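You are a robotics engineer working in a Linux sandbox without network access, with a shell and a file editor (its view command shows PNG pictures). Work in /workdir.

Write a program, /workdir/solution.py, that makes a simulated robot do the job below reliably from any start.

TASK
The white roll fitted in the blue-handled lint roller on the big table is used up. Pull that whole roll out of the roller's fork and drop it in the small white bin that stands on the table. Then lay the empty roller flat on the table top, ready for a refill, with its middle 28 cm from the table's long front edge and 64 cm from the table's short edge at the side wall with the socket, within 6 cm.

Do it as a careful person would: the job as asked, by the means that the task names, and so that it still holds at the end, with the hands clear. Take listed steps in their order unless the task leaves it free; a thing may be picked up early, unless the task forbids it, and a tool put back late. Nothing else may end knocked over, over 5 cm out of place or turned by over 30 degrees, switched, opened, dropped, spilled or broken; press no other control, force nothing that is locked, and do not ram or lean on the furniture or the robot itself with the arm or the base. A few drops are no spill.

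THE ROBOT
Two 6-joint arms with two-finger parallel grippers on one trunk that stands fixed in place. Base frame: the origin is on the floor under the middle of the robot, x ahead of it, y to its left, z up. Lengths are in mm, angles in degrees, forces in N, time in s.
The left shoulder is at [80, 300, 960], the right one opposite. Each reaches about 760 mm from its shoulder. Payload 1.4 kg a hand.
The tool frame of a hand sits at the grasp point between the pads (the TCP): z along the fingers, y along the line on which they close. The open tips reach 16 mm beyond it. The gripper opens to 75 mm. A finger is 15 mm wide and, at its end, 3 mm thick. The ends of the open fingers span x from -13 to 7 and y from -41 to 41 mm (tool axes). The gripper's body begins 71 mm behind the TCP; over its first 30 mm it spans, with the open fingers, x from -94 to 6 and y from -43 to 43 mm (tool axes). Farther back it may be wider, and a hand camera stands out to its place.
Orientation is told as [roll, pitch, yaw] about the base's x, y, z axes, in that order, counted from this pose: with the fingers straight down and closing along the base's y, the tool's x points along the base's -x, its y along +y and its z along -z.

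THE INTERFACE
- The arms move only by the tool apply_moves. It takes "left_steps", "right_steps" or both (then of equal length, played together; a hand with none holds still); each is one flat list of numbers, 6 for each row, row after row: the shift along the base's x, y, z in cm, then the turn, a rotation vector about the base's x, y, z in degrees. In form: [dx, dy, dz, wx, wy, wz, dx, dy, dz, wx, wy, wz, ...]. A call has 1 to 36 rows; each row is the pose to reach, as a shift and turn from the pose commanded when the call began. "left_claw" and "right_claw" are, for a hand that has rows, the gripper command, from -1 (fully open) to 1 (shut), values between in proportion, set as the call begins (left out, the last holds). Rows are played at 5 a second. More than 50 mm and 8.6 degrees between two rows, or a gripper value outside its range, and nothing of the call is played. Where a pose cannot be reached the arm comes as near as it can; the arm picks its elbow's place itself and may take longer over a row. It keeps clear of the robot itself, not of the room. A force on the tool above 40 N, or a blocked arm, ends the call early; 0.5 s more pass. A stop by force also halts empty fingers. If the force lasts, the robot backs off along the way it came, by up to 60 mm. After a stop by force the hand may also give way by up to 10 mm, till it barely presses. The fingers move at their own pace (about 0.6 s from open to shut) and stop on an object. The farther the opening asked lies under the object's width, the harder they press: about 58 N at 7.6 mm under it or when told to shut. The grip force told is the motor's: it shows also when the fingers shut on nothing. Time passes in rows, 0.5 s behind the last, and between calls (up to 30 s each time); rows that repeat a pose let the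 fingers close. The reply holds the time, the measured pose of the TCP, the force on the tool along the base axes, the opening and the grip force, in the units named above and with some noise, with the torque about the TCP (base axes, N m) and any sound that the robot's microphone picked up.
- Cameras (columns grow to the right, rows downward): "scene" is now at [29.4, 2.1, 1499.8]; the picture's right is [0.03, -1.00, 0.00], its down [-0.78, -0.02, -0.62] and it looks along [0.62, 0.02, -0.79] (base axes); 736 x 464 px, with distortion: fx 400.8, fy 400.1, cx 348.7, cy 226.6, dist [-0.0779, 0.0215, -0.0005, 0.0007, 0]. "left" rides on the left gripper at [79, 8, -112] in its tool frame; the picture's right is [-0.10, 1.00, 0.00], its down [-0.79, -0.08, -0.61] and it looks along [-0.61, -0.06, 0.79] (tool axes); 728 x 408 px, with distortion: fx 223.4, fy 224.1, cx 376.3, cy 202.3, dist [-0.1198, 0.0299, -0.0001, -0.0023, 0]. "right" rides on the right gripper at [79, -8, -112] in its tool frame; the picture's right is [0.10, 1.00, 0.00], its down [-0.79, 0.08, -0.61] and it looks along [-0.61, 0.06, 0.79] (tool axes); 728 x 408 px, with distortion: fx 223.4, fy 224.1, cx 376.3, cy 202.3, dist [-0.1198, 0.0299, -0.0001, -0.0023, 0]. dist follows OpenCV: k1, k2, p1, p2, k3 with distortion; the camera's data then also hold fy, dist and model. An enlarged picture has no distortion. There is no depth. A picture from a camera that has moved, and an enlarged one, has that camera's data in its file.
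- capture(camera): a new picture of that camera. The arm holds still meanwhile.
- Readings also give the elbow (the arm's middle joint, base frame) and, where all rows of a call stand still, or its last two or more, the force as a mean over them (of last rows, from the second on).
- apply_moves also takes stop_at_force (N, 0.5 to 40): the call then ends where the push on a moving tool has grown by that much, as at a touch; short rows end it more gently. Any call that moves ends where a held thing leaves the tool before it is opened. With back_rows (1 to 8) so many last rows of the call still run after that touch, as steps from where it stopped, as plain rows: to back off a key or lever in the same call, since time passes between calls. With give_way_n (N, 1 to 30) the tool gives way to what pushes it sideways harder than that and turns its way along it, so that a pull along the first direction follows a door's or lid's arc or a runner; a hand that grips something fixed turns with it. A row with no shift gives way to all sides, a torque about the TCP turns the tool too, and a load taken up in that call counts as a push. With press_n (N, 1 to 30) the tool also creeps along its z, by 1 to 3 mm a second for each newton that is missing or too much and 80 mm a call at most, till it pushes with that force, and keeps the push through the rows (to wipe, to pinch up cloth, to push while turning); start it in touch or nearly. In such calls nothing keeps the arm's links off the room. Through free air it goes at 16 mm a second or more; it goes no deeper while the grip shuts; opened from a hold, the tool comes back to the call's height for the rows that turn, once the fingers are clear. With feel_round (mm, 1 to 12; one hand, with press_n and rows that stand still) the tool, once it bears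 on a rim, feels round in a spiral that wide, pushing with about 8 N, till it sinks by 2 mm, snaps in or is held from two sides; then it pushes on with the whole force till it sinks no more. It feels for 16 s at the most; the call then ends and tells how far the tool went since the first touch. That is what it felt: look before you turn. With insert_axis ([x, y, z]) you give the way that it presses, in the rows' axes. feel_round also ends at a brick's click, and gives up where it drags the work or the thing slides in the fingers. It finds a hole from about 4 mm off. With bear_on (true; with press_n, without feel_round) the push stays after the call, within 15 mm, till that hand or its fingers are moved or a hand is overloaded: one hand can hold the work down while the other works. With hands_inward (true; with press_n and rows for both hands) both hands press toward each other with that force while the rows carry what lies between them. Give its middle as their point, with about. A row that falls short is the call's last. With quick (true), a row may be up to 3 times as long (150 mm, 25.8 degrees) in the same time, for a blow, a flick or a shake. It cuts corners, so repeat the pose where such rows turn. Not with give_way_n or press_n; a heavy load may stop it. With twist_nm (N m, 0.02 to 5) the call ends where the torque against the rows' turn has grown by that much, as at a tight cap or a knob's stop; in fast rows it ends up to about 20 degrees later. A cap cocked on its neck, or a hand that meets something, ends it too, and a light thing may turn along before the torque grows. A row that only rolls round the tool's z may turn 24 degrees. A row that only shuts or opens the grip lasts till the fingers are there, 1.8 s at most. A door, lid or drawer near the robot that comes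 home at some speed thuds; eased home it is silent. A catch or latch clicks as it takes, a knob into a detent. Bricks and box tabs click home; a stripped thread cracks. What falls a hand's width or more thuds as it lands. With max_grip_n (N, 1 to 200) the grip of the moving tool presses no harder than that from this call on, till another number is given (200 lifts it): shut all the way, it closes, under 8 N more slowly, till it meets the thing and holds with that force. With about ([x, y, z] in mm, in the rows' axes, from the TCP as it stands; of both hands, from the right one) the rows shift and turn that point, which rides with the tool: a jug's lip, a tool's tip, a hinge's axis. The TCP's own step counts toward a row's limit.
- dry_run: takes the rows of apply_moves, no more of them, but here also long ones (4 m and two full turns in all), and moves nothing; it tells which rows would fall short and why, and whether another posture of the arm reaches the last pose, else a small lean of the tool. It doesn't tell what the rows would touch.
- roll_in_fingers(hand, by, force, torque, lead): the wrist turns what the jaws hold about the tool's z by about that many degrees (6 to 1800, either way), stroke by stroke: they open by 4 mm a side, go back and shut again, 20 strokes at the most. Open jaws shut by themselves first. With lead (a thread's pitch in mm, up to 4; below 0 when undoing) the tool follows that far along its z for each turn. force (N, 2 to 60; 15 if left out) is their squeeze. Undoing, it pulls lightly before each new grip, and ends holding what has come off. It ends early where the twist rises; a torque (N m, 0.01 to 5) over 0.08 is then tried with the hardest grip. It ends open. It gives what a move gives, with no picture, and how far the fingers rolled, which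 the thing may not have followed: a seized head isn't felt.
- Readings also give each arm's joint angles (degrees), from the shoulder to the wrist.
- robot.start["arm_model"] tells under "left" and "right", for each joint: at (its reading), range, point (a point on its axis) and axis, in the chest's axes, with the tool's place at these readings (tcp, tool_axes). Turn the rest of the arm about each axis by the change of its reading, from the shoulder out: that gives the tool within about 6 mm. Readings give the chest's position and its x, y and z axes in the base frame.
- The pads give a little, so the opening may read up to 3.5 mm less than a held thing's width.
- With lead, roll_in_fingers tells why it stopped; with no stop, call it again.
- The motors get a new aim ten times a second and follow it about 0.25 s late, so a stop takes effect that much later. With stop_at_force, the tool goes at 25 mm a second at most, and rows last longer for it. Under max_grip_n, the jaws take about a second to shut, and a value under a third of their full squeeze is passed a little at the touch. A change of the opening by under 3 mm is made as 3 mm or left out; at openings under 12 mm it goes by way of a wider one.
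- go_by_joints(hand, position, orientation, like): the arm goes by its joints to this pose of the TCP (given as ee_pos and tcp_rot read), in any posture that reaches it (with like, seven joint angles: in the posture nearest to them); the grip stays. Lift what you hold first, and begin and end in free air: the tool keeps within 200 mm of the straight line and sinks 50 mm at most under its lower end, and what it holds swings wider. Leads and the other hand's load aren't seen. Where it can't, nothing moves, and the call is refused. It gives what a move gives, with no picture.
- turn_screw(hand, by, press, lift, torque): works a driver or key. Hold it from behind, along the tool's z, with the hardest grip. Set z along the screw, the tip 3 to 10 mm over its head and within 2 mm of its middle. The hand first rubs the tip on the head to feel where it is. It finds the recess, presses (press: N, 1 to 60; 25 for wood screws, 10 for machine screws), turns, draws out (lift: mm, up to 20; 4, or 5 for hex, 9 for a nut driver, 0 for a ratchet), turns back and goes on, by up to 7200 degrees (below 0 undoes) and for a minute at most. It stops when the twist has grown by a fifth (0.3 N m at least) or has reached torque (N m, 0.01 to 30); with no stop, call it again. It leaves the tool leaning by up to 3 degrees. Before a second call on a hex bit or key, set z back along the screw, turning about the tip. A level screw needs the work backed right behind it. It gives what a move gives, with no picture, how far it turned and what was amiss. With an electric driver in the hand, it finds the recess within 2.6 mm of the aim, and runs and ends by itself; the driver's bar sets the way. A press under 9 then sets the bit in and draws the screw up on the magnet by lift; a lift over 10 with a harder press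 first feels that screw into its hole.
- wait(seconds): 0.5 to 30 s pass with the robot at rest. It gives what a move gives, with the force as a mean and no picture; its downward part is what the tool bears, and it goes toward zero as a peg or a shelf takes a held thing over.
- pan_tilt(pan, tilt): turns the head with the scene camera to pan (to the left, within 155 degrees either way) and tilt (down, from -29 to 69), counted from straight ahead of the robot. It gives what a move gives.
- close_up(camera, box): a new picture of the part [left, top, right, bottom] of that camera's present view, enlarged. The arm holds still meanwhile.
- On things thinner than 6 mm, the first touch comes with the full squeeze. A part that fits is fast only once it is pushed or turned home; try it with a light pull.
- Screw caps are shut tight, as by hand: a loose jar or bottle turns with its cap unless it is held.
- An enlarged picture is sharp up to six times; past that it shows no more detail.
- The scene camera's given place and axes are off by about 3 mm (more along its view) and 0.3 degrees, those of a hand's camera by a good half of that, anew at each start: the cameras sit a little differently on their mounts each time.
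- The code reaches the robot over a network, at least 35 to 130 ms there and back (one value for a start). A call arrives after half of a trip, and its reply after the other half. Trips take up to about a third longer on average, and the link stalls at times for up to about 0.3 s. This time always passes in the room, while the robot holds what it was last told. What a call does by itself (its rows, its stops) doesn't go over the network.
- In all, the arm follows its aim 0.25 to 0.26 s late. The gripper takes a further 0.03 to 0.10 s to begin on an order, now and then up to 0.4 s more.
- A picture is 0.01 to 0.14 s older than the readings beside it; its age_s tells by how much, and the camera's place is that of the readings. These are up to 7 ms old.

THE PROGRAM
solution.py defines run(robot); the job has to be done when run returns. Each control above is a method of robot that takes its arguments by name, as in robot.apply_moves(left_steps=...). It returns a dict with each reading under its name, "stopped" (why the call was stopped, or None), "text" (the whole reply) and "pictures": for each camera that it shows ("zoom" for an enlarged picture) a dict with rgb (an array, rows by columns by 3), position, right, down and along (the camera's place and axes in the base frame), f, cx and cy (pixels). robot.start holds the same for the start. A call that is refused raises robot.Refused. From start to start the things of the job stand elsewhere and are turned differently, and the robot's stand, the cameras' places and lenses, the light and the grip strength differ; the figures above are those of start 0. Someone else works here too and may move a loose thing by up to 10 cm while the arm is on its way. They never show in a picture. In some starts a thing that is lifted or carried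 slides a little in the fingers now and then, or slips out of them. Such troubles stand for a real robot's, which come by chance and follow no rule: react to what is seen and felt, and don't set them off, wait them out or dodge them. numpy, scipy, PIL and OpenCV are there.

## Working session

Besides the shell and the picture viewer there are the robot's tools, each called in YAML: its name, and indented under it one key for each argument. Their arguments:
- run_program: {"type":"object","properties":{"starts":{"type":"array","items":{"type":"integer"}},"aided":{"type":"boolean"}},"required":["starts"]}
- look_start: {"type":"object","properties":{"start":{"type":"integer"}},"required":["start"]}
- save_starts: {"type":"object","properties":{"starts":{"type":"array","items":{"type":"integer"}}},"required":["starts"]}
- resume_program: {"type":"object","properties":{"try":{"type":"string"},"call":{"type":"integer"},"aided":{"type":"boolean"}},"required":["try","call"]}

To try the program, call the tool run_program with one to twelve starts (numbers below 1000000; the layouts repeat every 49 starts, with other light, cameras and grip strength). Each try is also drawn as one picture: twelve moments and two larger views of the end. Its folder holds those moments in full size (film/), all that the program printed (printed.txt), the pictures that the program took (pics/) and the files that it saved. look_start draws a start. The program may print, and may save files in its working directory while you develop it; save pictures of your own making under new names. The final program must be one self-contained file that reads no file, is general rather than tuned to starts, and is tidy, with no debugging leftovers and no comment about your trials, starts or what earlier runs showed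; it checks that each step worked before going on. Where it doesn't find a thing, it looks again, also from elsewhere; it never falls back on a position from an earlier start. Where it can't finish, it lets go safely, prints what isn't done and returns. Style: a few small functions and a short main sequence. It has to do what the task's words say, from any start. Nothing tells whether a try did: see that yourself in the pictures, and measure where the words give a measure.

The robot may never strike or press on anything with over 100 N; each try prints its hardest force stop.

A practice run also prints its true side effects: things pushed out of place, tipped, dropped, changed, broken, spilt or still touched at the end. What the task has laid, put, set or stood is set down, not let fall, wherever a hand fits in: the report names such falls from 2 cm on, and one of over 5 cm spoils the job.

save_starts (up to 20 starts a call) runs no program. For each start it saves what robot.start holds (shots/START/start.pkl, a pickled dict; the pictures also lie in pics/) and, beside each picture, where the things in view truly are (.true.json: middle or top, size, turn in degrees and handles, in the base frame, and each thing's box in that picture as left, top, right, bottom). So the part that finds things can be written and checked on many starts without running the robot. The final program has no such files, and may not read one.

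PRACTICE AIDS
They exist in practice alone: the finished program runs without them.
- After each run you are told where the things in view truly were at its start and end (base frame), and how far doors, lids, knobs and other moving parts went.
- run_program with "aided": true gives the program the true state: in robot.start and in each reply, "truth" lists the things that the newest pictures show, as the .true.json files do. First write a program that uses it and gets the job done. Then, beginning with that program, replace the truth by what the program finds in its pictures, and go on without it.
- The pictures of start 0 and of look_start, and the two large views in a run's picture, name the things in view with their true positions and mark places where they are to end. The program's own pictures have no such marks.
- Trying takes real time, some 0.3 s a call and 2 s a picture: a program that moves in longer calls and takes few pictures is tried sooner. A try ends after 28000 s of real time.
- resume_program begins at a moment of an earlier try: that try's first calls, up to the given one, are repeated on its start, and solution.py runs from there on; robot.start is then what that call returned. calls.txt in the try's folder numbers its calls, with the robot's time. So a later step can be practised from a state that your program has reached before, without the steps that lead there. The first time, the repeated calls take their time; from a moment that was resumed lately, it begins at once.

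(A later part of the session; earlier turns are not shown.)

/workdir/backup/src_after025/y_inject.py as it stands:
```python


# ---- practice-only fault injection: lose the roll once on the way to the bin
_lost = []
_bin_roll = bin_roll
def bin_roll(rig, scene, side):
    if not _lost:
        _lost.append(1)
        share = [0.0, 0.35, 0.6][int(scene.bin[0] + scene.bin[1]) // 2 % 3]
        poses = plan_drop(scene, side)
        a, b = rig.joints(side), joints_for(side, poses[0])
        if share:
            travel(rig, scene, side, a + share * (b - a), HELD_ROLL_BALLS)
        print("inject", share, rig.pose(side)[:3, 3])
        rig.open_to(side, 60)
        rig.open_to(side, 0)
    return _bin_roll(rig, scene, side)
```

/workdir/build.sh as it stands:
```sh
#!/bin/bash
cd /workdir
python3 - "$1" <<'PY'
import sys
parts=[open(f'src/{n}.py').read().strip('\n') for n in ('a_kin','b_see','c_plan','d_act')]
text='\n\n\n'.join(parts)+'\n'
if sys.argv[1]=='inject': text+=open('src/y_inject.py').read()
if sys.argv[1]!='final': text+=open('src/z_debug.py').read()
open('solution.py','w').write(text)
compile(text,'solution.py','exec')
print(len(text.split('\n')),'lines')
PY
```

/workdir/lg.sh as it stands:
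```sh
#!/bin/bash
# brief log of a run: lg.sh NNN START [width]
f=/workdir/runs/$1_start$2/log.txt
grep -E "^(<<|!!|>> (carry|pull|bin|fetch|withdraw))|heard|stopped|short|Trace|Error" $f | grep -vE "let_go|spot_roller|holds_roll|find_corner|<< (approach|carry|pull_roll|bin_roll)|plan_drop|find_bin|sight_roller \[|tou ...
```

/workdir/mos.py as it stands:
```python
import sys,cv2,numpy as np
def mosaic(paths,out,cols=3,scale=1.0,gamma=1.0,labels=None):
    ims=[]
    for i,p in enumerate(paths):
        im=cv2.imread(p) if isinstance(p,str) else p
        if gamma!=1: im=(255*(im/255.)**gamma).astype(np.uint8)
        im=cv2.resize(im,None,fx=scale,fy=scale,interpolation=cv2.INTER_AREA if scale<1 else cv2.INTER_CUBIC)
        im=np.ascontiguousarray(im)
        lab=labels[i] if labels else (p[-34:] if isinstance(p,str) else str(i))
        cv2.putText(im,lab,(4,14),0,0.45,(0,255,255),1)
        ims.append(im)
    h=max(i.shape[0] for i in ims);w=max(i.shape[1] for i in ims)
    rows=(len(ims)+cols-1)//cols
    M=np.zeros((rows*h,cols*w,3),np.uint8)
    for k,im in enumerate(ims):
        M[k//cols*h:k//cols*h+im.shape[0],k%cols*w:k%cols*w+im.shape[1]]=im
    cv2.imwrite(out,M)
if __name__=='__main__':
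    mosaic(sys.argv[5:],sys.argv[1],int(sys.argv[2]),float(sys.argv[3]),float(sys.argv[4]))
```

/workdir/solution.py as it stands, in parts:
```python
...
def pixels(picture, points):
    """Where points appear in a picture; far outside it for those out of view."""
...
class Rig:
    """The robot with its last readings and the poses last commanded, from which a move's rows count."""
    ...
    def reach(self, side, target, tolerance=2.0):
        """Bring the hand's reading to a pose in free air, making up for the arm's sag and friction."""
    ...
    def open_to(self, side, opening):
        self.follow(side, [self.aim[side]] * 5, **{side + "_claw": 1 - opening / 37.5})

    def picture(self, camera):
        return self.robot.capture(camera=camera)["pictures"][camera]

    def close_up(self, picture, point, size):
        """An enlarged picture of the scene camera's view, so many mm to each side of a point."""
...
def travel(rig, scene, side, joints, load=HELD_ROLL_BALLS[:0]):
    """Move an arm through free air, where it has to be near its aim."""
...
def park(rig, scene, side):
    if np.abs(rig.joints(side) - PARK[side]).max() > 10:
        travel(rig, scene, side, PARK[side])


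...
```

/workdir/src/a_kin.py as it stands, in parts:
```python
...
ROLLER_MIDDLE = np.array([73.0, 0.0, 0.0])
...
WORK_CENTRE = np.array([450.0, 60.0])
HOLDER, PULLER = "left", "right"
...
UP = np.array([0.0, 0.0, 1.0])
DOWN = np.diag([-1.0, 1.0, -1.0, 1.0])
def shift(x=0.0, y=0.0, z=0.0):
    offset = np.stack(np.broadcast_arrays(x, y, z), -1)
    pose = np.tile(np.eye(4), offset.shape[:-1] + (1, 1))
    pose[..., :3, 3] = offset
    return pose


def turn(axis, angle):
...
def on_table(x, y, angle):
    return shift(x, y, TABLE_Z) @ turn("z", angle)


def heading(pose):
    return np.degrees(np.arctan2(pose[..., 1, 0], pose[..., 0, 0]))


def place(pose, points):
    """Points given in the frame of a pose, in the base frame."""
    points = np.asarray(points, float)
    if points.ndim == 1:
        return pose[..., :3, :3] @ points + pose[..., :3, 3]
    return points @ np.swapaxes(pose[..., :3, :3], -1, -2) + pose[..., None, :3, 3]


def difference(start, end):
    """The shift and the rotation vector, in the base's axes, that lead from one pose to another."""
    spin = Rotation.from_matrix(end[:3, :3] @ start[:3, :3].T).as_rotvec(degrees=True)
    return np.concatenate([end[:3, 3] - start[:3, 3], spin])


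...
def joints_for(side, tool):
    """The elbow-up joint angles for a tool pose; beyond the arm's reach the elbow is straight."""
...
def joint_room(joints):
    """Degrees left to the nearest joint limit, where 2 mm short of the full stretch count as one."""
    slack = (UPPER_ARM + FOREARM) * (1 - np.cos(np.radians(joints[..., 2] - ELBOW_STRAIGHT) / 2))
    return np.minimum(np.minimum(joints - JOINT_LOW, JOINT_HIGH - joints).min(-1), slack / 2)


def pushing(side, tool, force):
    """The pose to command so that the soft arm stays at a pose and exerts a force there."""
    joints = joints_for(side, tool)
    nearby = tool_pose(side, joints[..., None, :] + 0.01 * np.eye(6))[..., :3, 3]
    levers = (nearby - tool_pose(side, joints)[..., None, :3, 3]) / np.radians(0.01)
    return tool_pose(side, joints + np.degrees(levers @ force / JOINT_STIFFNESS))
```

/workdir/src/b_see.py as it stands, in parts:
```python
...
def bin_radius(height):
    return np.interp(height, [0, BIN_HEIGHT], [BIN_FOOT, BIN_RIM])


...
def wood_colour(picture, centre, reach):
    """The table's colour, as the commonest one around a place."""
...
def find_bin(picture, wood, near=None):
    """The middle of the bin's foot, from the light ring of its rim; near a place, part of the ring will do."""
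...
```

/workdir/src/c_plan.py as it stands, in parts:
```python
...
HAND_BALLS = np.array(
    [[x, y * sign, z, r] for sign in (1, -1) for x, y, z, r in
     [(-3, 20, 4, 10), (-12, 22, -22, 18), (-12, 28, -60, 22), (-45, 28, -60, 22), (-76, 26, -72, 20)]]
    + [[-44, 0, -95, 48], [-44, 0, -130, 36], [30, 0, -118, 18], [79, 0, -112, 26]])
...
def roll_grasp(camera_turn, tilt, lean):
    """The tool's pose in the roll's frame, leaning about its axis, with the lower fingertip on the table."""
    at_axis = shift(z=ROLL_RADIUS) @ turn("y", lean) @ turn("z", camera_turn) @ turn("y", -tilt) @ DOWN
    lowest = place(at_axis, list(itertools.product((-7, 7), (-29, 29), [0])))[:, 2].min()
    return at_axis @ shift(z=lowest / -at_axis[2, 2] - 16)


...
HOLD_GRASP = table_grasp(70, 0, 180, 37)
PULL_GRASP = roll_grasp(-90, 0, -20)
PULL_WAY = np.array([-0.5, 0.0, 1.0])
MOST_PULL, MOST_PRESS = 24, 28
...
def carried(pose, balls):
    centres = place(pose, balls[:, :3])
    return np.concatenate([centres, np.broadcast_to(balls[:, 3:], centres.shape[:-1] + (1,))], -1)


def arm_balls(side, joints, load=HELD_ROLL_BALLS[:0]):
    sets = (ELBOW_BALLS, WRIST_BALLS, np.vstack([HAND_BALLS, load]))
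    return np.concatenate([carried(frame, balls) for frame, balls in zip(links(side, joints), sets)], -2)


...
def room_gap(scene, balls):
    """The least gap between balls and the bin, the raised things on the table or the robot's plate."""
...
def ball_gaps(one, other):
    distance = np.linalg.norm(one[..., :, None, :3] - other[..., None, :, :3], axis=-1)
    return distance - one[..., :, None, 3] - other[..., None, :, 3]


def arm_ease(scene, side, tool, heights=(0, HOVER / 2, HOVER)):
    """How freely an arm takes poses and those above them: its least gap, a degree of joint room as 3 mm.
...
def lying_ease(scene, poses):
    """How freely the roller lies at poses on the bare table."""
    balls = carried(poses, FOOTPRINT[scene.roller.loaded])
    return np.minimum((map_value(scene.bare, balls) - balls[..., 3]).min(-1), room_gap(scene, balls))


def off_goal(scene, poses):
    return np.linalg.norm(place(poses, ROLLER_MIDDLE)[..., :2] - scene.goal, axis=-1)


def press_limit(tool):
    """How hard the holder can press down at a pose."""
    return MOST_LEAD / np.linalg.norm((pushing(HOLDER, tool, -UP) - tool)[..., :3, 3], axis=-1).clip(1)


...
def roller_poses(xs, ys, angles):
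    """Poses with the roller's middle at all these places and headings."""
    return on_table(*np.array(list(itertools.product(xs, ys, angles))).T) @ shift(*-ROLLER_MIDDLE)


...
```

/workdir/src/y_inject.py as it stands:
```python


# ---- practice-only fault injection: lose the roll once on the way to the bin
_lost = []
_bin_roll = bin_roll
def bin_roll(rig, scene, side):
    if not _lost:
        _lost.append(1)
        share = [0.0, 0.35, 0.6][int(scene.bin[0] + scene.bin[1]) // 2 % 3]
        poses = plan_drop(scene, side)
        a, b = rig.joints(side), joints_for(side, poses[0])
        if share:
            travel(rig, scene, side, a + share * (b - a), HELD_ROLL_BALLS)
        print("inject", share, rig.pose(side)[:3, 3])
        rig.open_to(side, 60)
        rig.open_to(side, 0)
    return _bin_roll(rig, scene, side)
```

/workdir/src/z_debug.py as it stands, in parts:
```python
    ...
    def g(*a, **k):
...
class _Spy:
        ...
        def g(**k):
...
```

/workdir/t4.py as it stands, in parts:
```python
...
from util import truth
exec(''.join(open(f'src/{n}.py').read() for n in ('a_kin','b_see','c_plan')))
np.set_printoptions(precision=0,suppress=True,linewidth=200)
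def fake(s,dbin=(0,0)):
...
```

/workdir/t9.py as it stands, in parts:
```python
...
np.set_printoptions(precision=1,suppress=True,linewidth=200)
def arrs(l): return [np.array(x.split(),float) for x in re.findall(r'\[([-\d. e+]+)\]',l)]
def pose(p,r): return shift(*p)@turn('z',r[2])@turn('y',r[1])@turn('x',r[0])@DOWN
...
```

```bash
cd /workdir && n=$(grep -n ">> pull_roll" runs/029_start1009/log.txt | head -1 | cut -d: -f1); head -$n runs/029_start1009/log.txt | grep -E "^<< (look|plan)" | cut -c1-170; sed -n "$n,\$p" runs/029_start1009/log.txt | sed -n '1,105p' | grep -vE "l 1 |r 1 |sight_roller|touch_down|approach" | cut -c1-175 | head -62
```

```text
<< look Scene(rol [472.3 226.4 140.9] loaded True mid [415.7 272.4] bin [446.  36.] goal [520.8  98.1] binned False loose None) 1.4s
<< plan_to_work_place Carry(left grasp [ 70.   0.  16. 180.   0.  -0.] to mid [295. 240.] hd 100 n 9) 0.2s
<< look Scene(rol [307.4 164.6 100.5] loaded True mid [294.1 236.4] bin [446.  36.] goal [520.8  98.1] binned False loose None) 1.2s
<< plan_to_work_place None 0.0s
>> pull_roll []
  #46 55.7 l 5 [0. 0. 0. 0. 0. 0.] -> [299.3 537.  943.6] [-0.1 -9.9 44.6] F [-1.3 -1.7 -0.7] gap 39.6  
  #47 59.9 l 18 [ -11.1 -194.4   -4.5   -7.7  -13.5  -75.5] -> [288.2 346.7 938.3] [ -9.3 -20.9 -27.6] F [4.  1.9 1.9] gap 39.6  
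  #48 64.1 l 18 [   5.5 -101.3  -81.7   -8.   -16.1  -46.3] -> [293.3 244.6 857.7] [  0.2 -36.5 -79.3] F [-0.5  1.4  1.8] gap 39.6  
  #49 -1.0 capture {'camera': 'scene'}
      T ('roller', [291.0, 236.0, 774.0], -170.0, 0) ('roll', [304.0, 164.0, 780.0], -170.0, 0) ('bin', [442.0, 36.0, 820.0], 67.0, 0)
<< find_bin [446.  36.] 0.1s
  #50 -1.0 capture {'camera': 'left'}
      T ('roller', [291.0, 236.0, 774.0], -170.0, 0) ('roll', [304.0, 164.0, 780.0], -170.0, 0) ('bin', [442.0, 36.0, 820.0], 67.0, 0)
  #51 65.3 l 2 [ -1.1  -8.6 -34.2  -0.1  -1.4  -3.6] -> [293.6 237.1 824.8] [  1.9 -37.  -83.6] F [0.5 0.7 3. ] gap 39.6  
  #53 -1.0 capture {'camera': 'left'}
      T ('roller', [291.0, 236.0, 774.0], -170.0, 0) ('roll', [304.0, 164.0, 780.0], -170.0, 0) ('bin', [442.0, 36.0, 820.0], 67.0, 0)
  #54 67.2 l 2 [  0.4   1.  -28.8  -0.    0.1   0.1] -> [293.1 234.6 795.7] [  2.3 -37.  -84.5] F [0.8 0.4 1.5] gap 39.6  
  #63 75.3 l 5 [0. 0. 0. 0. 0. 0.] -> [291.8 234.3 776.8] [  1.6 -37.6 -83.8] F [-0.3  1.3  0.1] gap 17.6  
  #64 76.5 l 3 [-17.4   9.5 -13.5   3.3   3.6   0.7] -> [291.3 235.3 775.6] [  1.4 -37.2 -83.6] F [1.4 0.8 7.5] gap 17.6  
  #65 78.2 r 5 [0. 0. 0. 0. 0. 0.] -> [ 299.1 -538.8  941.1] [  0.   -9.5 -44.8] F [ 1.6 -0.5 -0.1] gap 52.8  
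  #66 82.5 r 18 [138.  399.6  15.8  14.3  -3.2  36.6] -> [ 437.1 -140.8  960.9] [ 13.8  -7.  -10.1] F [-4.1 -1.3 -2.1] gap 52.8  
  #67 85.8 r 14 [-121.6  262.1  -94.     6.     6.3   20.9] -> [315.1 119.3 869.3] [19.7 -0.4 10.4] F [-4.  -4.4  0.5] gap 52.8  
  #68 -1.0 capture {'camera': 'scene'}
      T ('roller', [289.0, 236.0, 774.0], -169.0, 0) ('roll', [303.0, 163.0, 780.0], -169.0, 0) ('bin', [442.0, 36.0, 820.0], 67.0, 0)
<< find_bin None 0.1s
  #69 -1.0 capture {'camera': 'right'}
      T ('roller', [289.0, 236.0, 774.0], -169.0, 0) ('roll', [303.0, 163.0, 780.0], -169.0, 0) ('bin', [442.0, 36.0, 820.0], 67.0, 0)
  #70 87.4 r 3 [-11.1  41.9 -30.4   3.1  -1.   -3.1] -> [305.6 169.3 847.5] [24.6 -2.6  8. ] F [-3.7 -3.3  1.9] gap 52.8  
  #74 -1.0 capture {'camera': 'right'}
      T ('roller', [289.0, 236.0, 774.0], -169.0, 0) ('roll', [303.0, 163.0, 780.0], -169.0, 0) ('bin', [442.0, 33.0, 836.0], 57.0, 35)
  #75 90.9 r 2 [ -4.7  17.3 -25.5   0.7  -0.9   0.2] -> [296.9 171.4 808.1] [21.8 -1.6  7.1] F [-4.1 -6.4  1.1] gap 52.8  
  #88 102.2 r 5 [0. 0. 0. 0. 0. 0.] -> [298.1 185.3 793.9] [22.3 -1.8  7.3] F [3.1 3.1 3.2] gap 38.0  
  #89 103.1 l 2 [-9.5  6.1 -6.2  2.1  2.   0.1] -> [291.  236.1 775.3] [  1.3 -37.1 -83.4] F [ 0.7 -0.1 15.3] gap 17.6  
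  #90 104.3 r 3 [ 3.4 -3.8 18.9  0.2  0.4 -0.1] -> [300.7 183.6 795. ] [22.3 -1.8  7.1] F [-1.5 -0.6 -3.8] gap 38.0  
  #101 113.4 r 3 [  1.8 -50.7  25.   -2.2  -0.6   0.4] -> [307.6 133.  858. ] [22.  -1.4  7.2] F [4.8 7.4 0.1] gap 38.0  
  #102 115.2 l 6 [ 46.  -28.3  26.   -9.6  -9.   -0.3] -> [291.4 234.2 776.3] [  1.6 -37.6 -84. ] F [-3.6 -0.4  2.2] gap 17.6  
>> let_go ['left']
  #103 117.0 l 5 [0. 0. 0. 0. 0. 0.] -> [284.2 233.  776.8] [ -0.7 -37.8 -82.5] F [-1.1  1.   5. ] gap 35.6  
  #104 118.1 l 3 [-1.5 -0.2 55.   0.   0.   0. ] -> [281.8 234.2 825.7] [ -0.9 -37.3 -82.4] F [-0.2  1.3 -2.7] gap 35.6  
<< let_go None 0.0s
  #105 122.4 l 18 [ 24.6 130.5  77.8   9.4  18.5  55.7] -> [310.3 363.7 905.8] [ -9.6 -19.2 -22.5] F [-2.8 -3.  -1.4] gap 35.6  
  #106 126.2 l 16 [-10.9 172.8  37.2   7.9  11.   69. ] -> [299.5 535.7 942.7] [ -0.2 -10.3  44.3] F [-0.1 -1.8 -0.2] gap 35.6  
<< pull_roll None 0.8s
>> bin_roll ['right']
<< plan_drop [[[ -0.2  -0.6   0.7 408.5]
  [ -0.2   0.8   0.6   4.5]
  [ -1.    0.   -0.3 994.8]
  [  0.    0.    0.    1. ]]

 [[ -0.2  -0.6   0.7 446.8]
  [ -0.2   0.8   0.6  36.6]
  [ -1.    0.   -0.3 989.8]
   0.0s
  #107 130.4 r 18 [  81.7 -116.1  143.6   13.2  -64.1   13.2] -> [ 387.9   15.6 1001.7] [ 15.  -65.2  27.3] F [3.  4.1 0.5] gap 38.0  
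  #108 131.8 r 4 [ 18.7 -10.6 -12.7   0.3  -9.4  -1.3] -> [406.3   4.4 992.1] [  1.1 -74.2  39.1] F [-1.3 -2.6  0.6] gap 38.0  
  #109 -1.0 capture {'camera': 'scene'}
      T ('roller', [286.0, 235.0, 768.0], -170.0, 4) ('roll', [420.0, -1.0, 962.0], -128.0, 70) ('bin', [359.0, 8.0, 815.0], -10.0, 84)
<< find_bin None 0.1s
<< plan_drop [[[ -0.2  -0.6   0.7 408.5]
  [ -0.2   0.8   0.6   4.5]
  [ -1.    0.   -0.3 994.8]
  [  0.    0.    0.    1. ]]

 [[ -0.2  -0.6   0.7 446.8]
  [ -0.2   0.8   0.6  36.6]
```

```bash
cd /workdir && ./lg.sh 029 984 170; grep -n -B7 "does not hold" runs/029_start984/log.txt | head -24 | cut -c1-170
```

```text
<< look Scene(rol [ 628.6   89.8 -166.7] loaded True mid [557.5  73. ] bin [ 550. -218.] goal [668.3 -46.6] binned False loose None)
<< plan_to_work_place Carry(left grasp [ 76.   -0.   17.4 180.   30.   -0. ] to mid [370. 150.] hd 100 n 16)
>> carry []
<< look Scene(rol [384.5  68.9  99.9] loaded True mid [371.9 140.9] bin [ 550. -218.] goal [668.3 -46.6] binned False loose None)
<< plan_to_work_place None
>> pull_roll []
  #99 120.1 r gap 38.1  ['heard: pop']
>> bin_roll ['right']
<< look Scene(rol [379.3  67.9 101.2] loaded False mid [365.2 139.6] bin [ 550. -218.] goal [668.3 -46.6] binned True loose None)
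<< plan_to_goal Carry(right grasp [   9.1   57.1   17.4 -180.    30.   172. ] to mid [668.3 -46.6] hd 40 n 24)
>> carry []
<< look Scene(rol [614.1 -80.   48.8] loaded False mid [662.2 -25.1] bin [ 550. -218.] goal [668.3 -46.6] binned True loose None)
<< plan_to_goal Carry(right grasp [   9.1   57.1   17.4 -180.    30.   172. ] to mid [668.3 -46.6] hd 40 n 9)
>> carry []
<< look Scene(rol [624.  -78.5  54. ] loaded False mid [666.9 -19.4] bin [ 550. -218.] goal [668.3 -46.6] binned True loose None)
<< plan_to_goal Carry(right grasp [   9.1   57.1   17.4 -180.    30.   172. ] to mid [668.3 -46.6] hd 40 n 9)
>> carry []
!! carry Trouble('the right hand does not hold its thing')
  #228 285.2 r gap 0.0 stopped in row 1 (right hand): the held thing left the tool; the commanded pose is now the measured one ['stopped in row 1 (right hand): the held t
<< look Scene(rol [615.  -91.3  40.2] loaded False mid [670.8 -44.2] bin [ 550. -218.] goal [668.3 -46.6] binned True loose None)
<< plan_to_goal None
360-<< approach None 0.4s
361-  #215 271.7 r 5 [0. 0. 0. 0. 0. 0.] -> [585.  -25.  794.8] [ -2.7 -33.9  49.4] F [0.6 0.1 0.9] gap 5.1  
362-  #216 -1.0 capture {'camera': 'scene'}
363-      T ('roller', [662.0, -21.0, 772.0], 145.0, 7) ('roll', [564.0, -217.0, 820.0], -170.0, 70) ('bin', [544.0, -219.0, 820.0], 60.0, 0)
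364-<< find_bin None 0.1s
365-  #217 274.6 r 10 [  1.1  -6.7  26.8   0.1   0.1 -14.1] -> [581.5 -33.2 813.1] [ -2.3 -32.5  35.2] F [-3.9 -1.9 -1.3] gap 4.8  
366-  #218 275.7 r 1 [ 2.4  1.5  4.6  0.4 -1.1 -0. ] -> [583.6 -31.9 817.2] [ -2.4 -33.5  35.4] F [12.7  6.3 -2.1] gap 4.8  
367:!! carry Trouble('the right hand does not hold its thing')
```

```bash
cd /workdir && awk '/#67 85.8/{f=1} f{print} /#76 /{exit}' runs/029_start1009/log.txt | grep -v "  T " | cut -c1-160; cat > t13.py <<'PY'
exec(''.join(open(f'src/{n}.py').read()+'\n' for n in ('a_kin','b_see','c_plan')))
np.set_printoptions(precision=0,suppress=True,linewidth=200)
import re
t=open('runs/029_start1009/log.txt').read()
seg=t[t.index('#67 85.8'):t.index('#76 ')]
S=[np.array(x.split(),float) for x in re.findall(r'sight_roller \[([^\]]*)\]',seg)]
def arrs(l): return [np.array(x.split(),float) for x in re.findall(r'\[([-\d. e+]+)\]',l)]
def pose(p,r): return shift(*p)@turn('z',r[2])@turn('y',r[1])@turn('x',r[0])
Rt=on_table(303,163,100.9)
b=np.array([442,36.])
for l in seg.split('\n'):
    if ' r ' in l[:14] and '->' in l:
        a=arrs(l); T=pose(a[1],a[2])@DOWN
        for s in S:
            C=Rt@np.linalg.inv(pose(s[:3],s[3:])); Tt=C@T
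            B=carried(Tt,HAND_BALLS); h=B[:,2]-760; g=np.hypot((np.linalg.norm(B[:,:2]-b,axis=1)-bin_radius(h)).clip(0),(h-120).clip(0))-B[:,3]
            B0=carried(T,HAND_BALLS); h=B0[:,2]-760; g0=np.hypot((np.linalg.norm(B0[:,:2]-b,axis=1)-bin_radius(h)).clip(0),(h-120).clip(0))-B0[:,3]
            print(l[:10],'read',T[:3,3],'err',difference(T,Tt),'gap true %.0f ball %d'%(g.min(),g.argmin()),B[g.argmin()],'gap read %.0f'%g0.min())
PY
python3 t13.py; ls runs/029_start1009/pics | grep right.png | tr '\n' ' '
```

```text
  #67 85.8 r 14 [-121.6  262.1  -94.     6.     6.3   20.9] -> [315.1 119.3 869.3] [19.7 -0.4 10.4] F [-4.  -4.4  0.5] gap 52.8  
  #68 -1.0 capture {'camera': 'scene'}
<< find_bin None 0.1s
  #69 -1.0 capture {'camera': 'right'}
<< sight_roller [302.6 189.2 770.2  -1.8  -2.6  97.4] 0.1s
  #70 87.4 r 3 [-11.1  41.9 -30.4   3.1  -1.   -3.1] -> [305.6 169.3 847.5] [24.6 -2.6  8. ] F [-3.7 -3.3  1.9] gap 52.8  
  #71 88.2 r 1 [-1.6 -8.1 -8.6 -2.   0.5 -0.8] -> [303.4 162.2 836.8] [22.5 -1.9  7.2] F [-0.3  0.4  3.4] gap 52.8  
  #72 89.0 r 1 [ 0.5 -0.8  1.7  0.1  0.1  0.1] -> [303.3 161.9 837. ] [22.5 -1.8  7.2] F [-0.6 -0.9  0.3] gap 52.8  
  #73 89.8 r 1 [ 0.5 -0.5  1.5  0.1 -0.   0.1] -> [303.7 158.6 836.5] [22.2 -1.2  7. ] F [-3.6 -3.1  0.7] gap 52.8  
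  #74 -1.0 capture {'camera': 'right'}
<< sight_roller [299.  188.1 770.7  -2.2  -2.7  97.3] 0.1s
  #75 90.9 r 2 [ -4.7  17.3 -25.5   0.7  -0.9   0.2] -> [296.9 171.4 808.1] [21.8 -1.6  7.1] F [-4.1 -6.4  1.1] gap 52.8  
  #76 91.7 r 1 [ 1.7  3.6  2.4  0.8 -0.4  0.1] -> [301.1 176.3 810.3] [22.7 -2.4  7. ] F [1.7 1.6 0.2] gap 52.8  
#67 85.8 r read [315. 119. 869.] err [  7. -20.  -7.  -3.   1.   4.] gap true 10 ball 8 [378.  67. 910.  22.] gap read 23
#67 85.8 r read [315. 119. 869.] err [ 11. -19.  -8.  -3.   2.   4.] gap true 8 ball 8 [382.  69. 909.  22.] gap read 23
  #70 87.4 read [306. 169. 848.] err [  3. -22.  -9.  -3.   1.   4.] gap true 14 ball 9 [393. 112. 896.  20.] gap read 32
  #70 87.4 read [306. 169. 848.] err [  7. -21. -10.  -3.   2.   4.] gap true 13 ball 9 [397. 114. 895.  20.] gap read 32
  #71 88.2 read [303. 162. 837.] err [  4. -23.  -9.  -3.   1.   4.] gap true 6 ball 9 [391. 106. 887.  20.] gap read 25
  #71 88.2 read [303. 162. 837.] err [  8. -21. -10.  -3.   2.   4.] gap true 5 ball 9 [395. 107. 886.  20.] gap read 25
  #72 89.0 read [303. 162. 837.] err [  4. -23.  -9.  -3.   1.   4.] gap true 6 ball 9 [391. 105. 887.  20.] gap read 24
  #72 89.0 read [303. 162. 837.] err [  8. -21. -10.  -3.   2.   4.] gap true 5 ball 9 [395. 107. 886.  20.] gap read 24
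  #73 89.8 read [304. 159. 836.] err [  4. -23.  -9.  -3.   1.   4.] gap true 3 ball 9 [392. 102. 886.  20.] gap read 21
  #73 89.8 read [304. 159. 836.] err [  8. -21.  -9.  -3.   2.   4.] gap true 2 ball 9 [396. 104. 885.  20.] gap read 21
  #75 90.9 read [297. 171. 808.] err [  2. -25.  -9.  -3.   1.   4.] gap true 19 ball 9 [383. 114. 858.  20.] gap read 35
  #75 90.9 read [297. 171. 808.] err [  6. -23. -10.  -3.   2.   4.] gap true 18 ball 9 [387. 115. 857.  20.] gap read 35
000_right.png 080_right.png 085_right.png 
```

```bash
cd /workdir && cat > t14.py <<'PY'
src=open('t4.py').read().split("if __name__")[0]; exec(src)
def parts(scene,poses,PG,way=PULL_WAY,back=(-55,0,70)):
    holder, puller = (arm_balls(side, joints_for(side, poses @ grasp)) for side, grasp in ((HOLDER, HOLD_GRASP), (PULLER, PG)))
    gaps = ball_gaps(holder, puller); gaps[..., -len(HAND_BALLS):, -len(HAND_BALLS):] = np.inf
    pressing = pushing(HOLDER, poses @ HOLD_GRASP, -MOST_PRESS * UP)
    offs=[h*way for h in (0,20,40,60,80)]+[np.array(back)]
    J=[joints_for(PULLER,poses@shift(*o)@PG) for o in offs]
    far=scene._replace(bin=np.array([5000.,0]))
    def bin_gap(B):
        h=B[...,2]-760; return (np.hypot((np.linalg.norm(B[...,:2]-scene.bin,axis=-1)-bin_radius(h)).clip(0),(h-120).clip(0))-B[...,3]).min(-1)
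    return dict(hold=arm_ease(scene, HOLDER, poses @ HOLD_GRASP), press=arm_ease(scene, HOLDER, pressing, [0]) + 20,
        joint=np.min([3*joint_room(j) for j in J],0), bin=np.min([bin_gap(arm_balls(PULLER,j)) for j in J],0)-BM, room=np.min([room_gap(far,arm_balls(PULLER,j)) for j in J],0),
        arms=gaps.min((-1,-2)), lim=4 * (press_limit(poses @ HOLD_GRASP) - 20), lie=lying_ease(scene, poses) + 15, goal=off_goal(scene, poses) - 60)
BM=20
T=roller_poses(np.arange(250, 521, 15), np.arange(-30, 331, 15), np.arange(50, 141, 10))
for s in (29,42,33,21,20,43):
    sc=fake(s); print(s,'bin',sc.bin)
    for tilt,lean in ((0,-20),(15,-20),(25,-20)):
        p=parts(sc,T,roll_grasp(-90,tilt,lean)); e=np.min(list(p.values()),0); k=np.argmax(e)
        print('   tilt',tilt,'best %.0f'%e[k],place(T[k],ROLLER_MIDDLE)[:2],'%.0f'%heading(T[k]),' '.join('%s %.0f'%(n,v[k]) for n,v in p.items()))
sc=fake(29); P=on_table(303,163,100.9); print(' '.join('%s %.0f'%(n,v) for n,v in parts(sc,P,PULL_GRASP).items()))
PY
python3 t14.py
```

```text
29 bin [442.  36.]
   tilt 0 best 16 [295. 300.] 90 hold 21 press 41 joint 16 bin 20 room 18 arms 62 lim 222 lie 23 goal 244
   tilt 15 best 22 [295. 300.] 110 hold 39 press 30 joint 22 bin 25 room 29 arms 75 lim 148 lie 44 goal 244
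   tilt 25 best 22 [310. 315.] 110 hold 54 press 46 joint 40 bin 32 room 28 arms 79 lim 147 lie 22 goal 243
42 bin [419. -32.]
   tilt 0 best 23 [280. 255.] 100 hold 30 press 35 joint 50 bin 35 room 23 arms 69 lim 151 lie 24 goal 223
   tilt 15 best 24 [415. 270.] 80 hold 24 press 44 joint 24 bin 25 room 89 arms 65 lim 108 lie 48 goal 159
   tilt 25 best 28 [370. 255.] 80 hold 30 press 50 joint 103 bin 32 room 29 arms 63 lim 140 lie 28 goal 165
33 bin [499. -34.]
   tilt 0 best 34 [295. 225.] 100 hold 34 press 40 joint 72 bin 43 room 38 arms 64 lim 110 lie 36 goal 241
   tilt 15 best 33 [385. 195.] 70 hold 33 press 53 joint 132 bin 36 room 45 arms 60 lim 116 lie 40 goal 156
   tilt 25 best 33 [400. 180.] 70 hold 40 press 60 joint 131 bin 33 room 45 arms 61 lim 99 lie 62 goal 135
21 bin [539.  -3.]
   tilt 0 best 44 [370.  75.] 60 hold 51 press 66 joint 112 bin 44 room 45 arms 57 lim 76 lie 109 goal 100
   tilt 15 best 45 [385. 165.] 70 hold 50 press 70 joint 138 bin 50 room 45 arms 61 lim 101 lie 63 goal 134
   tilt 25 best 45 [400. 165.] 70 hold 49 press 69 joint 134 bin 55 room 45 arms 61 lim 93 lie 71 goal 124
20 bin [549. -28.]
   tilt 0 best 53 [370. 150.] 70 hold 61 press 81 joint 154 bin 53 room 57 arms 59 lim 100 lie 64 goal 135
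   tilt 15 best 49 [400. 150.] 70 hold 57 press 77 joint 146 bin 49 room 60 arms 62 lim 86 lie 84 goal 113
   tilt 25 best 53 [415. 150.] 70 hold 55 press 75 joint 142 bin 53 room 59 arms 62 lim 79 lie 94 goal 103
43 bin [542. -47.]
   tilt 0 best 47 [325. 150.] 90 hold 69 press 71 joint 138 bin 48 room 47 arms 57 lim 72 lie 57 goal 222
   tilt 15 best 45 [385. 120.] 70 hold 76 press 96 joint 136 bin 53 room 45 arms 63 lim 78 lie 49 goal 156
   tilt 25 best 47 [415. 135.] 70 hold 63 press 83 joint 145 bin 47 room 59 arms 63 lim 73 lie 54 goal 143
hold 30 press 36 joint 63 bin -13 room 34 arms 66 lim 119 lie 83 goal 210
```

```bash
cd /workdir && cat util.py | head -30; cat > t15.py <<'PY'
import sys,glob,json
exec(''.join(open(f'src/{n}.py').read()+'\n' for n in ('a_kin','b_see')))
def load(p):
    j=json.load(open(p[:-4]+'.json')); d={k:(np.array(v) if isinstance(v,list) else v) for k,v in j.items()}
    d['rgb']=cv2.imread(p)[...,::-1].copy(); return d
for p in sorted(glob.glob(sys.argv[1]+'/pics/*scene.png')):
    pic=load(p)
    if 'position' not in pic: print(p,list(pic)); continue
    print(p[-13:],find_bin(pic,wood_colour(pic,WORK_CENTRE,200)))
PY
python3 t15.py runs/028_start1022; ./lg.sh 029 1022 150
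```

```text
import json,cv2,numpy as np,glob,pickle
def load(path):
    p=json.load(open(path.replace('.png','.json')))
    for k in ('position','right','down','along','dist'):
        if k in p: p[k]=np.array(p[k],float)
    p['rgb']=cv2.imread(path)[:,:,::-1].copy()
    return p
def proj(p,P):
    d=np.asarray(P,float)-p['position']
    z=d@p['along']; x,y=d@p['right']/z,d@p['down']/z
    k=p.get('dist',np.zeros(5)); r=x*x+y*y
    s=1+k[0]*r+k[1]*r*r+k[4]*r**3
    xd=x*s+2*k[2]*x*y+k[3]*(r+2*x*x); yd=y*s+k[2]*(r+2*y*y)+2*k[3]*x*y
    return np.stack([p['cx']+p['f']*xd,p['cy']+p.get('fy',p['f'])*yd],-1)
def rect(p,o,ex,ey,xr,yr,s):
    xs=np.arange(xr[0],xr[1],1/s); ys=np.arange(yr[1],yr[0],-1/s)
    X,Y=np.meshgrid(xs,ys)
    uv=proj(p,np.array(o)+X[...,None]*np.array(ex)+Y[...,None]*np.array(ey)).astype(np.float32)
    return cv2.remap(p['rgb'],uv[...,0],uv[...,1],cv2.INTER_LINEAR)
def grid(im,xr,yr,s,step=10):
    im=np.ascontiguousarray(im)
    for x in range(int(np.ceil(xr[0]/step))*step,xr[1],step):
        c=int((x-xr[0])*s); ov=im.copy(); cv2.line(ov,(c,0),(c,im.shape[0]),(255,255,0),1); im=cv2.addWeighted(ov,.3,im,.7,0); cv2.putText(im,str(x),(c+1,12),0,.35,(255,255,0))
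    for y in range(int(np.ceil(yr[0]/step))*step,yr[1],step):
        r=int((yr[1]-y)*s); ov=im.copy(); cv2.line(ov,(0,r),(im.shape[1],r),(255,255,0),1); im=cv2.addWeighted(ov,.3,im,.7,0); cv2.putText(im,str(y),(1,r-1),0,.35,(255,255,0))
    return im
def truth(s):
    th={}
    for c in ['left','right','scene']:
        for t in json.load(open(f'/workdir/shots/{s}/pics/000_{c}.true.json'))['things']: th[t['name']]=t
000_scene.png [420. -24.]
005_scene.png [424. -24.]
008_scene.png [426. -24.]
013_scene.png [426. -24.]
029_scene.png [424. -24.]
054_scene.png [424. -24.]
062_scene.png [424. -24.]
088_scene.png None
130_scene.png None
132_scene.png None
143_scene.png [422. -34.]
150_scene.png [422. -34.]
166_scene.png [422. -34.]
189_scene.png [422. -34.]
<< look Scene(rol [383.7 143.5 155.7] loaded True mid [317.1 173.5] bin [424. -24.] goal [491.   66.5] binned False loose None)
<< plan_to_work_place Carry(left grasp [ 70.   0.  16. 180.   0.  -0.] to mid [355. 240.] hd 80 n 13)
>> carry []
<< look Scene(rol [345.6 159.4  79.3] loaded True mid [359.1 231.1] bin [424. -24.] goal [491.   66.5] binned False loose None)
<< plan_to_work_place None
>> pull_roll []
  #96 118.7 r gap 38.2  ['heard: pop']
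>> bin_roll ['right']
  #111 147.1 r gap 53.3  ['heard: thud']
<< look Scene(rol [343.3 158.5  78.8] loaded False mid [357.4 230.1] bin [424. -22.] goal [491.   66.5] binned True loose None)
<< plan_to_goal Carry(left grasp [ 14.  56.  16. 180.   0.  -8.] to mid [491.   74.5] hd -80 n 34)
>> carry []
<< look Scene(rol [478.9 130.  -82.8] loaded False mid [488.1  57.6] bin [424. -22.] goal [491.   66.5] binned True loose None)
<< plan_to_goal None
```

```bash
cd /workdir && ./build.sh final && cat >> solution.py <<'PY'


def run(robot):
    rig = Rig(robot)
    park(rig, None, "right")
    rig.state = robot.pan_tilt(pan=15, tilt=48)
    pic = rig.picture("scene")
    rig.open_to("left", 53)
    for name, axis in (("side", 1), ("front", 0)):
        best = None
        for p in itertools.product((350, 420, 490), (50, 150, 250), (950, 1030, 1100)):
            v = np.array(p) - pic["position"]; v /= np.linalg.norm(v)
            for sign, a in itertools.product((1, -1), range(0, 360, 10)):
                u = np.cross(v, UP); u /= np.linalg.norm(u); w = np.cross(v, u)
                z = np.cos(np.radians(a)) * u + np.sin(np.radians(a)) * w
                T = shift(*p)
                T[:3, :3] = np.array([np.cross(sign * v, z), sign * v, z] if axis else [sign * v, np.cross(z, sign * v), z]).T
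                room = joint_room(joints_for("left", T))
                if best is None or room > best[0]: best = (room, T)
        travel(rig, None, "left", joints_for("left", best[1]))
        rig.reach("left", best[1], 3)
        z = rig.close_up(pic, place(best[1], (-20, 0, -70)), 130)
        im = (255 * (z["rgb"] / 255.0) ** 0.5).astype(np.uint8)[..., ::-1].copy()
        ov = im.copy(); T = rig.pose("left")
        B = carried(T, HAND_BALLS)
        for b, uv in zip(B, pixels(z, B[:, :3])):
            cv2.circle(ov, (int(uv[0]), int(uv[1])), int(z["f"] * b[3] / ((b[:3] - z["position"]) @ z["along"])), (0, 255, 255), 1)
        cv2.circle(ov, tuple(int(c) for c in pixels(z, place(T, (0, 0, 16)))), 4, (0, 0, 255), -1)
        cv2.imwrite(name + ".png", ov)
        print(name, round(float(best[0])))
PY
```

```text
1014 lines
```

run_program:
  starts: [0]
  aided: true

```text
start 0: the program ran to its end; ended at 19 s after 10 calls; force stops 0; side effects: none; picture: runs/030_start0/film.png
truly, at the start (base frame, mm): blue lint roller middle [562.0, 169.0, 774.0], turned 60.0 degrees; table bin middle [547.0, -147.0, 820.0], turned 25.0 degrees; clothes care table top [547.0, 371.0, 760.0], turned -45.0 degrees; blue roller drum middle [497.0, 206.0, 779.0], turned to 0.0 degrees (shut 0.0, open 360.0); blue roller's outer sheet middle [679.0, 240.0, 780.0], its own corners [[664.0, 289.0, 807.0], [717.0, 207.0, 807.0], [687.0, 187.0, 802.0], [634.0, 269.0, 802.0]], 48% lying open; wrapped refill roll middle [788.0, 329.0, 779.0], turned -30.0 degrees; wrapped refill drum middle [788.0, 329.0, 779.0], turned to 0.0 degrees (shut 0.0, open 360.0); refill wrapper middle [788.0, 329.0, 780.0], its own corners [[745.0, 351.0, 799.0], [830.0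, 302.0, 799.0], [829.0, 301.0, 799.0], [744.0, 350.0, 799.0]], 37% lying open; polo shirt middle [394.0, 719.0, 762.0], its own corners (two of the hem, then the upper outer ends) [[6.0, 684.0, 762.0], [358.0, 331.0, 762.0], [774.0, 558.0, 761.0], [233.0, 1100.0, 761.0]], the middle of its top edge [615.0, 940.0, 762.0], 100% lying open
truly, at the end (base frame, mm): blue lint roller middle [562.0, 169.0, 774.0], turned 60.0 degrees; blue roller's fitted roll middle [497.0, 206.0, 779.0], turned 60.0 degrees; table bin middle [547.0, -147.0, 820.0], turned 25.0 degrees; clothes care table top [547.0, 371.0, 760.0], turned -45.0 degrees; blue roller drum middle [497.0, 206.0, 779.0], turned to 0.0 degrees (shut 0.0, open 360.0)
truly, parts that move: blue roller drum turns from 0 (shut) to 360 (open) degrees: 0 at the start, 0 to 0 on the way, 0 at the end; wrapped refill drum turns from 0 (shut) to 360 (open) degrees: 0 at the start, 0 to 0 on the way, 0 at the end
side 23
front 26
```

```bash
cd /workdir && python3 mos.py /tmp/m.png 2 1 1 runs/030_start0/side.png runs/030_start0/front.png; ./build.sh final
```

```text
1014 lines
```

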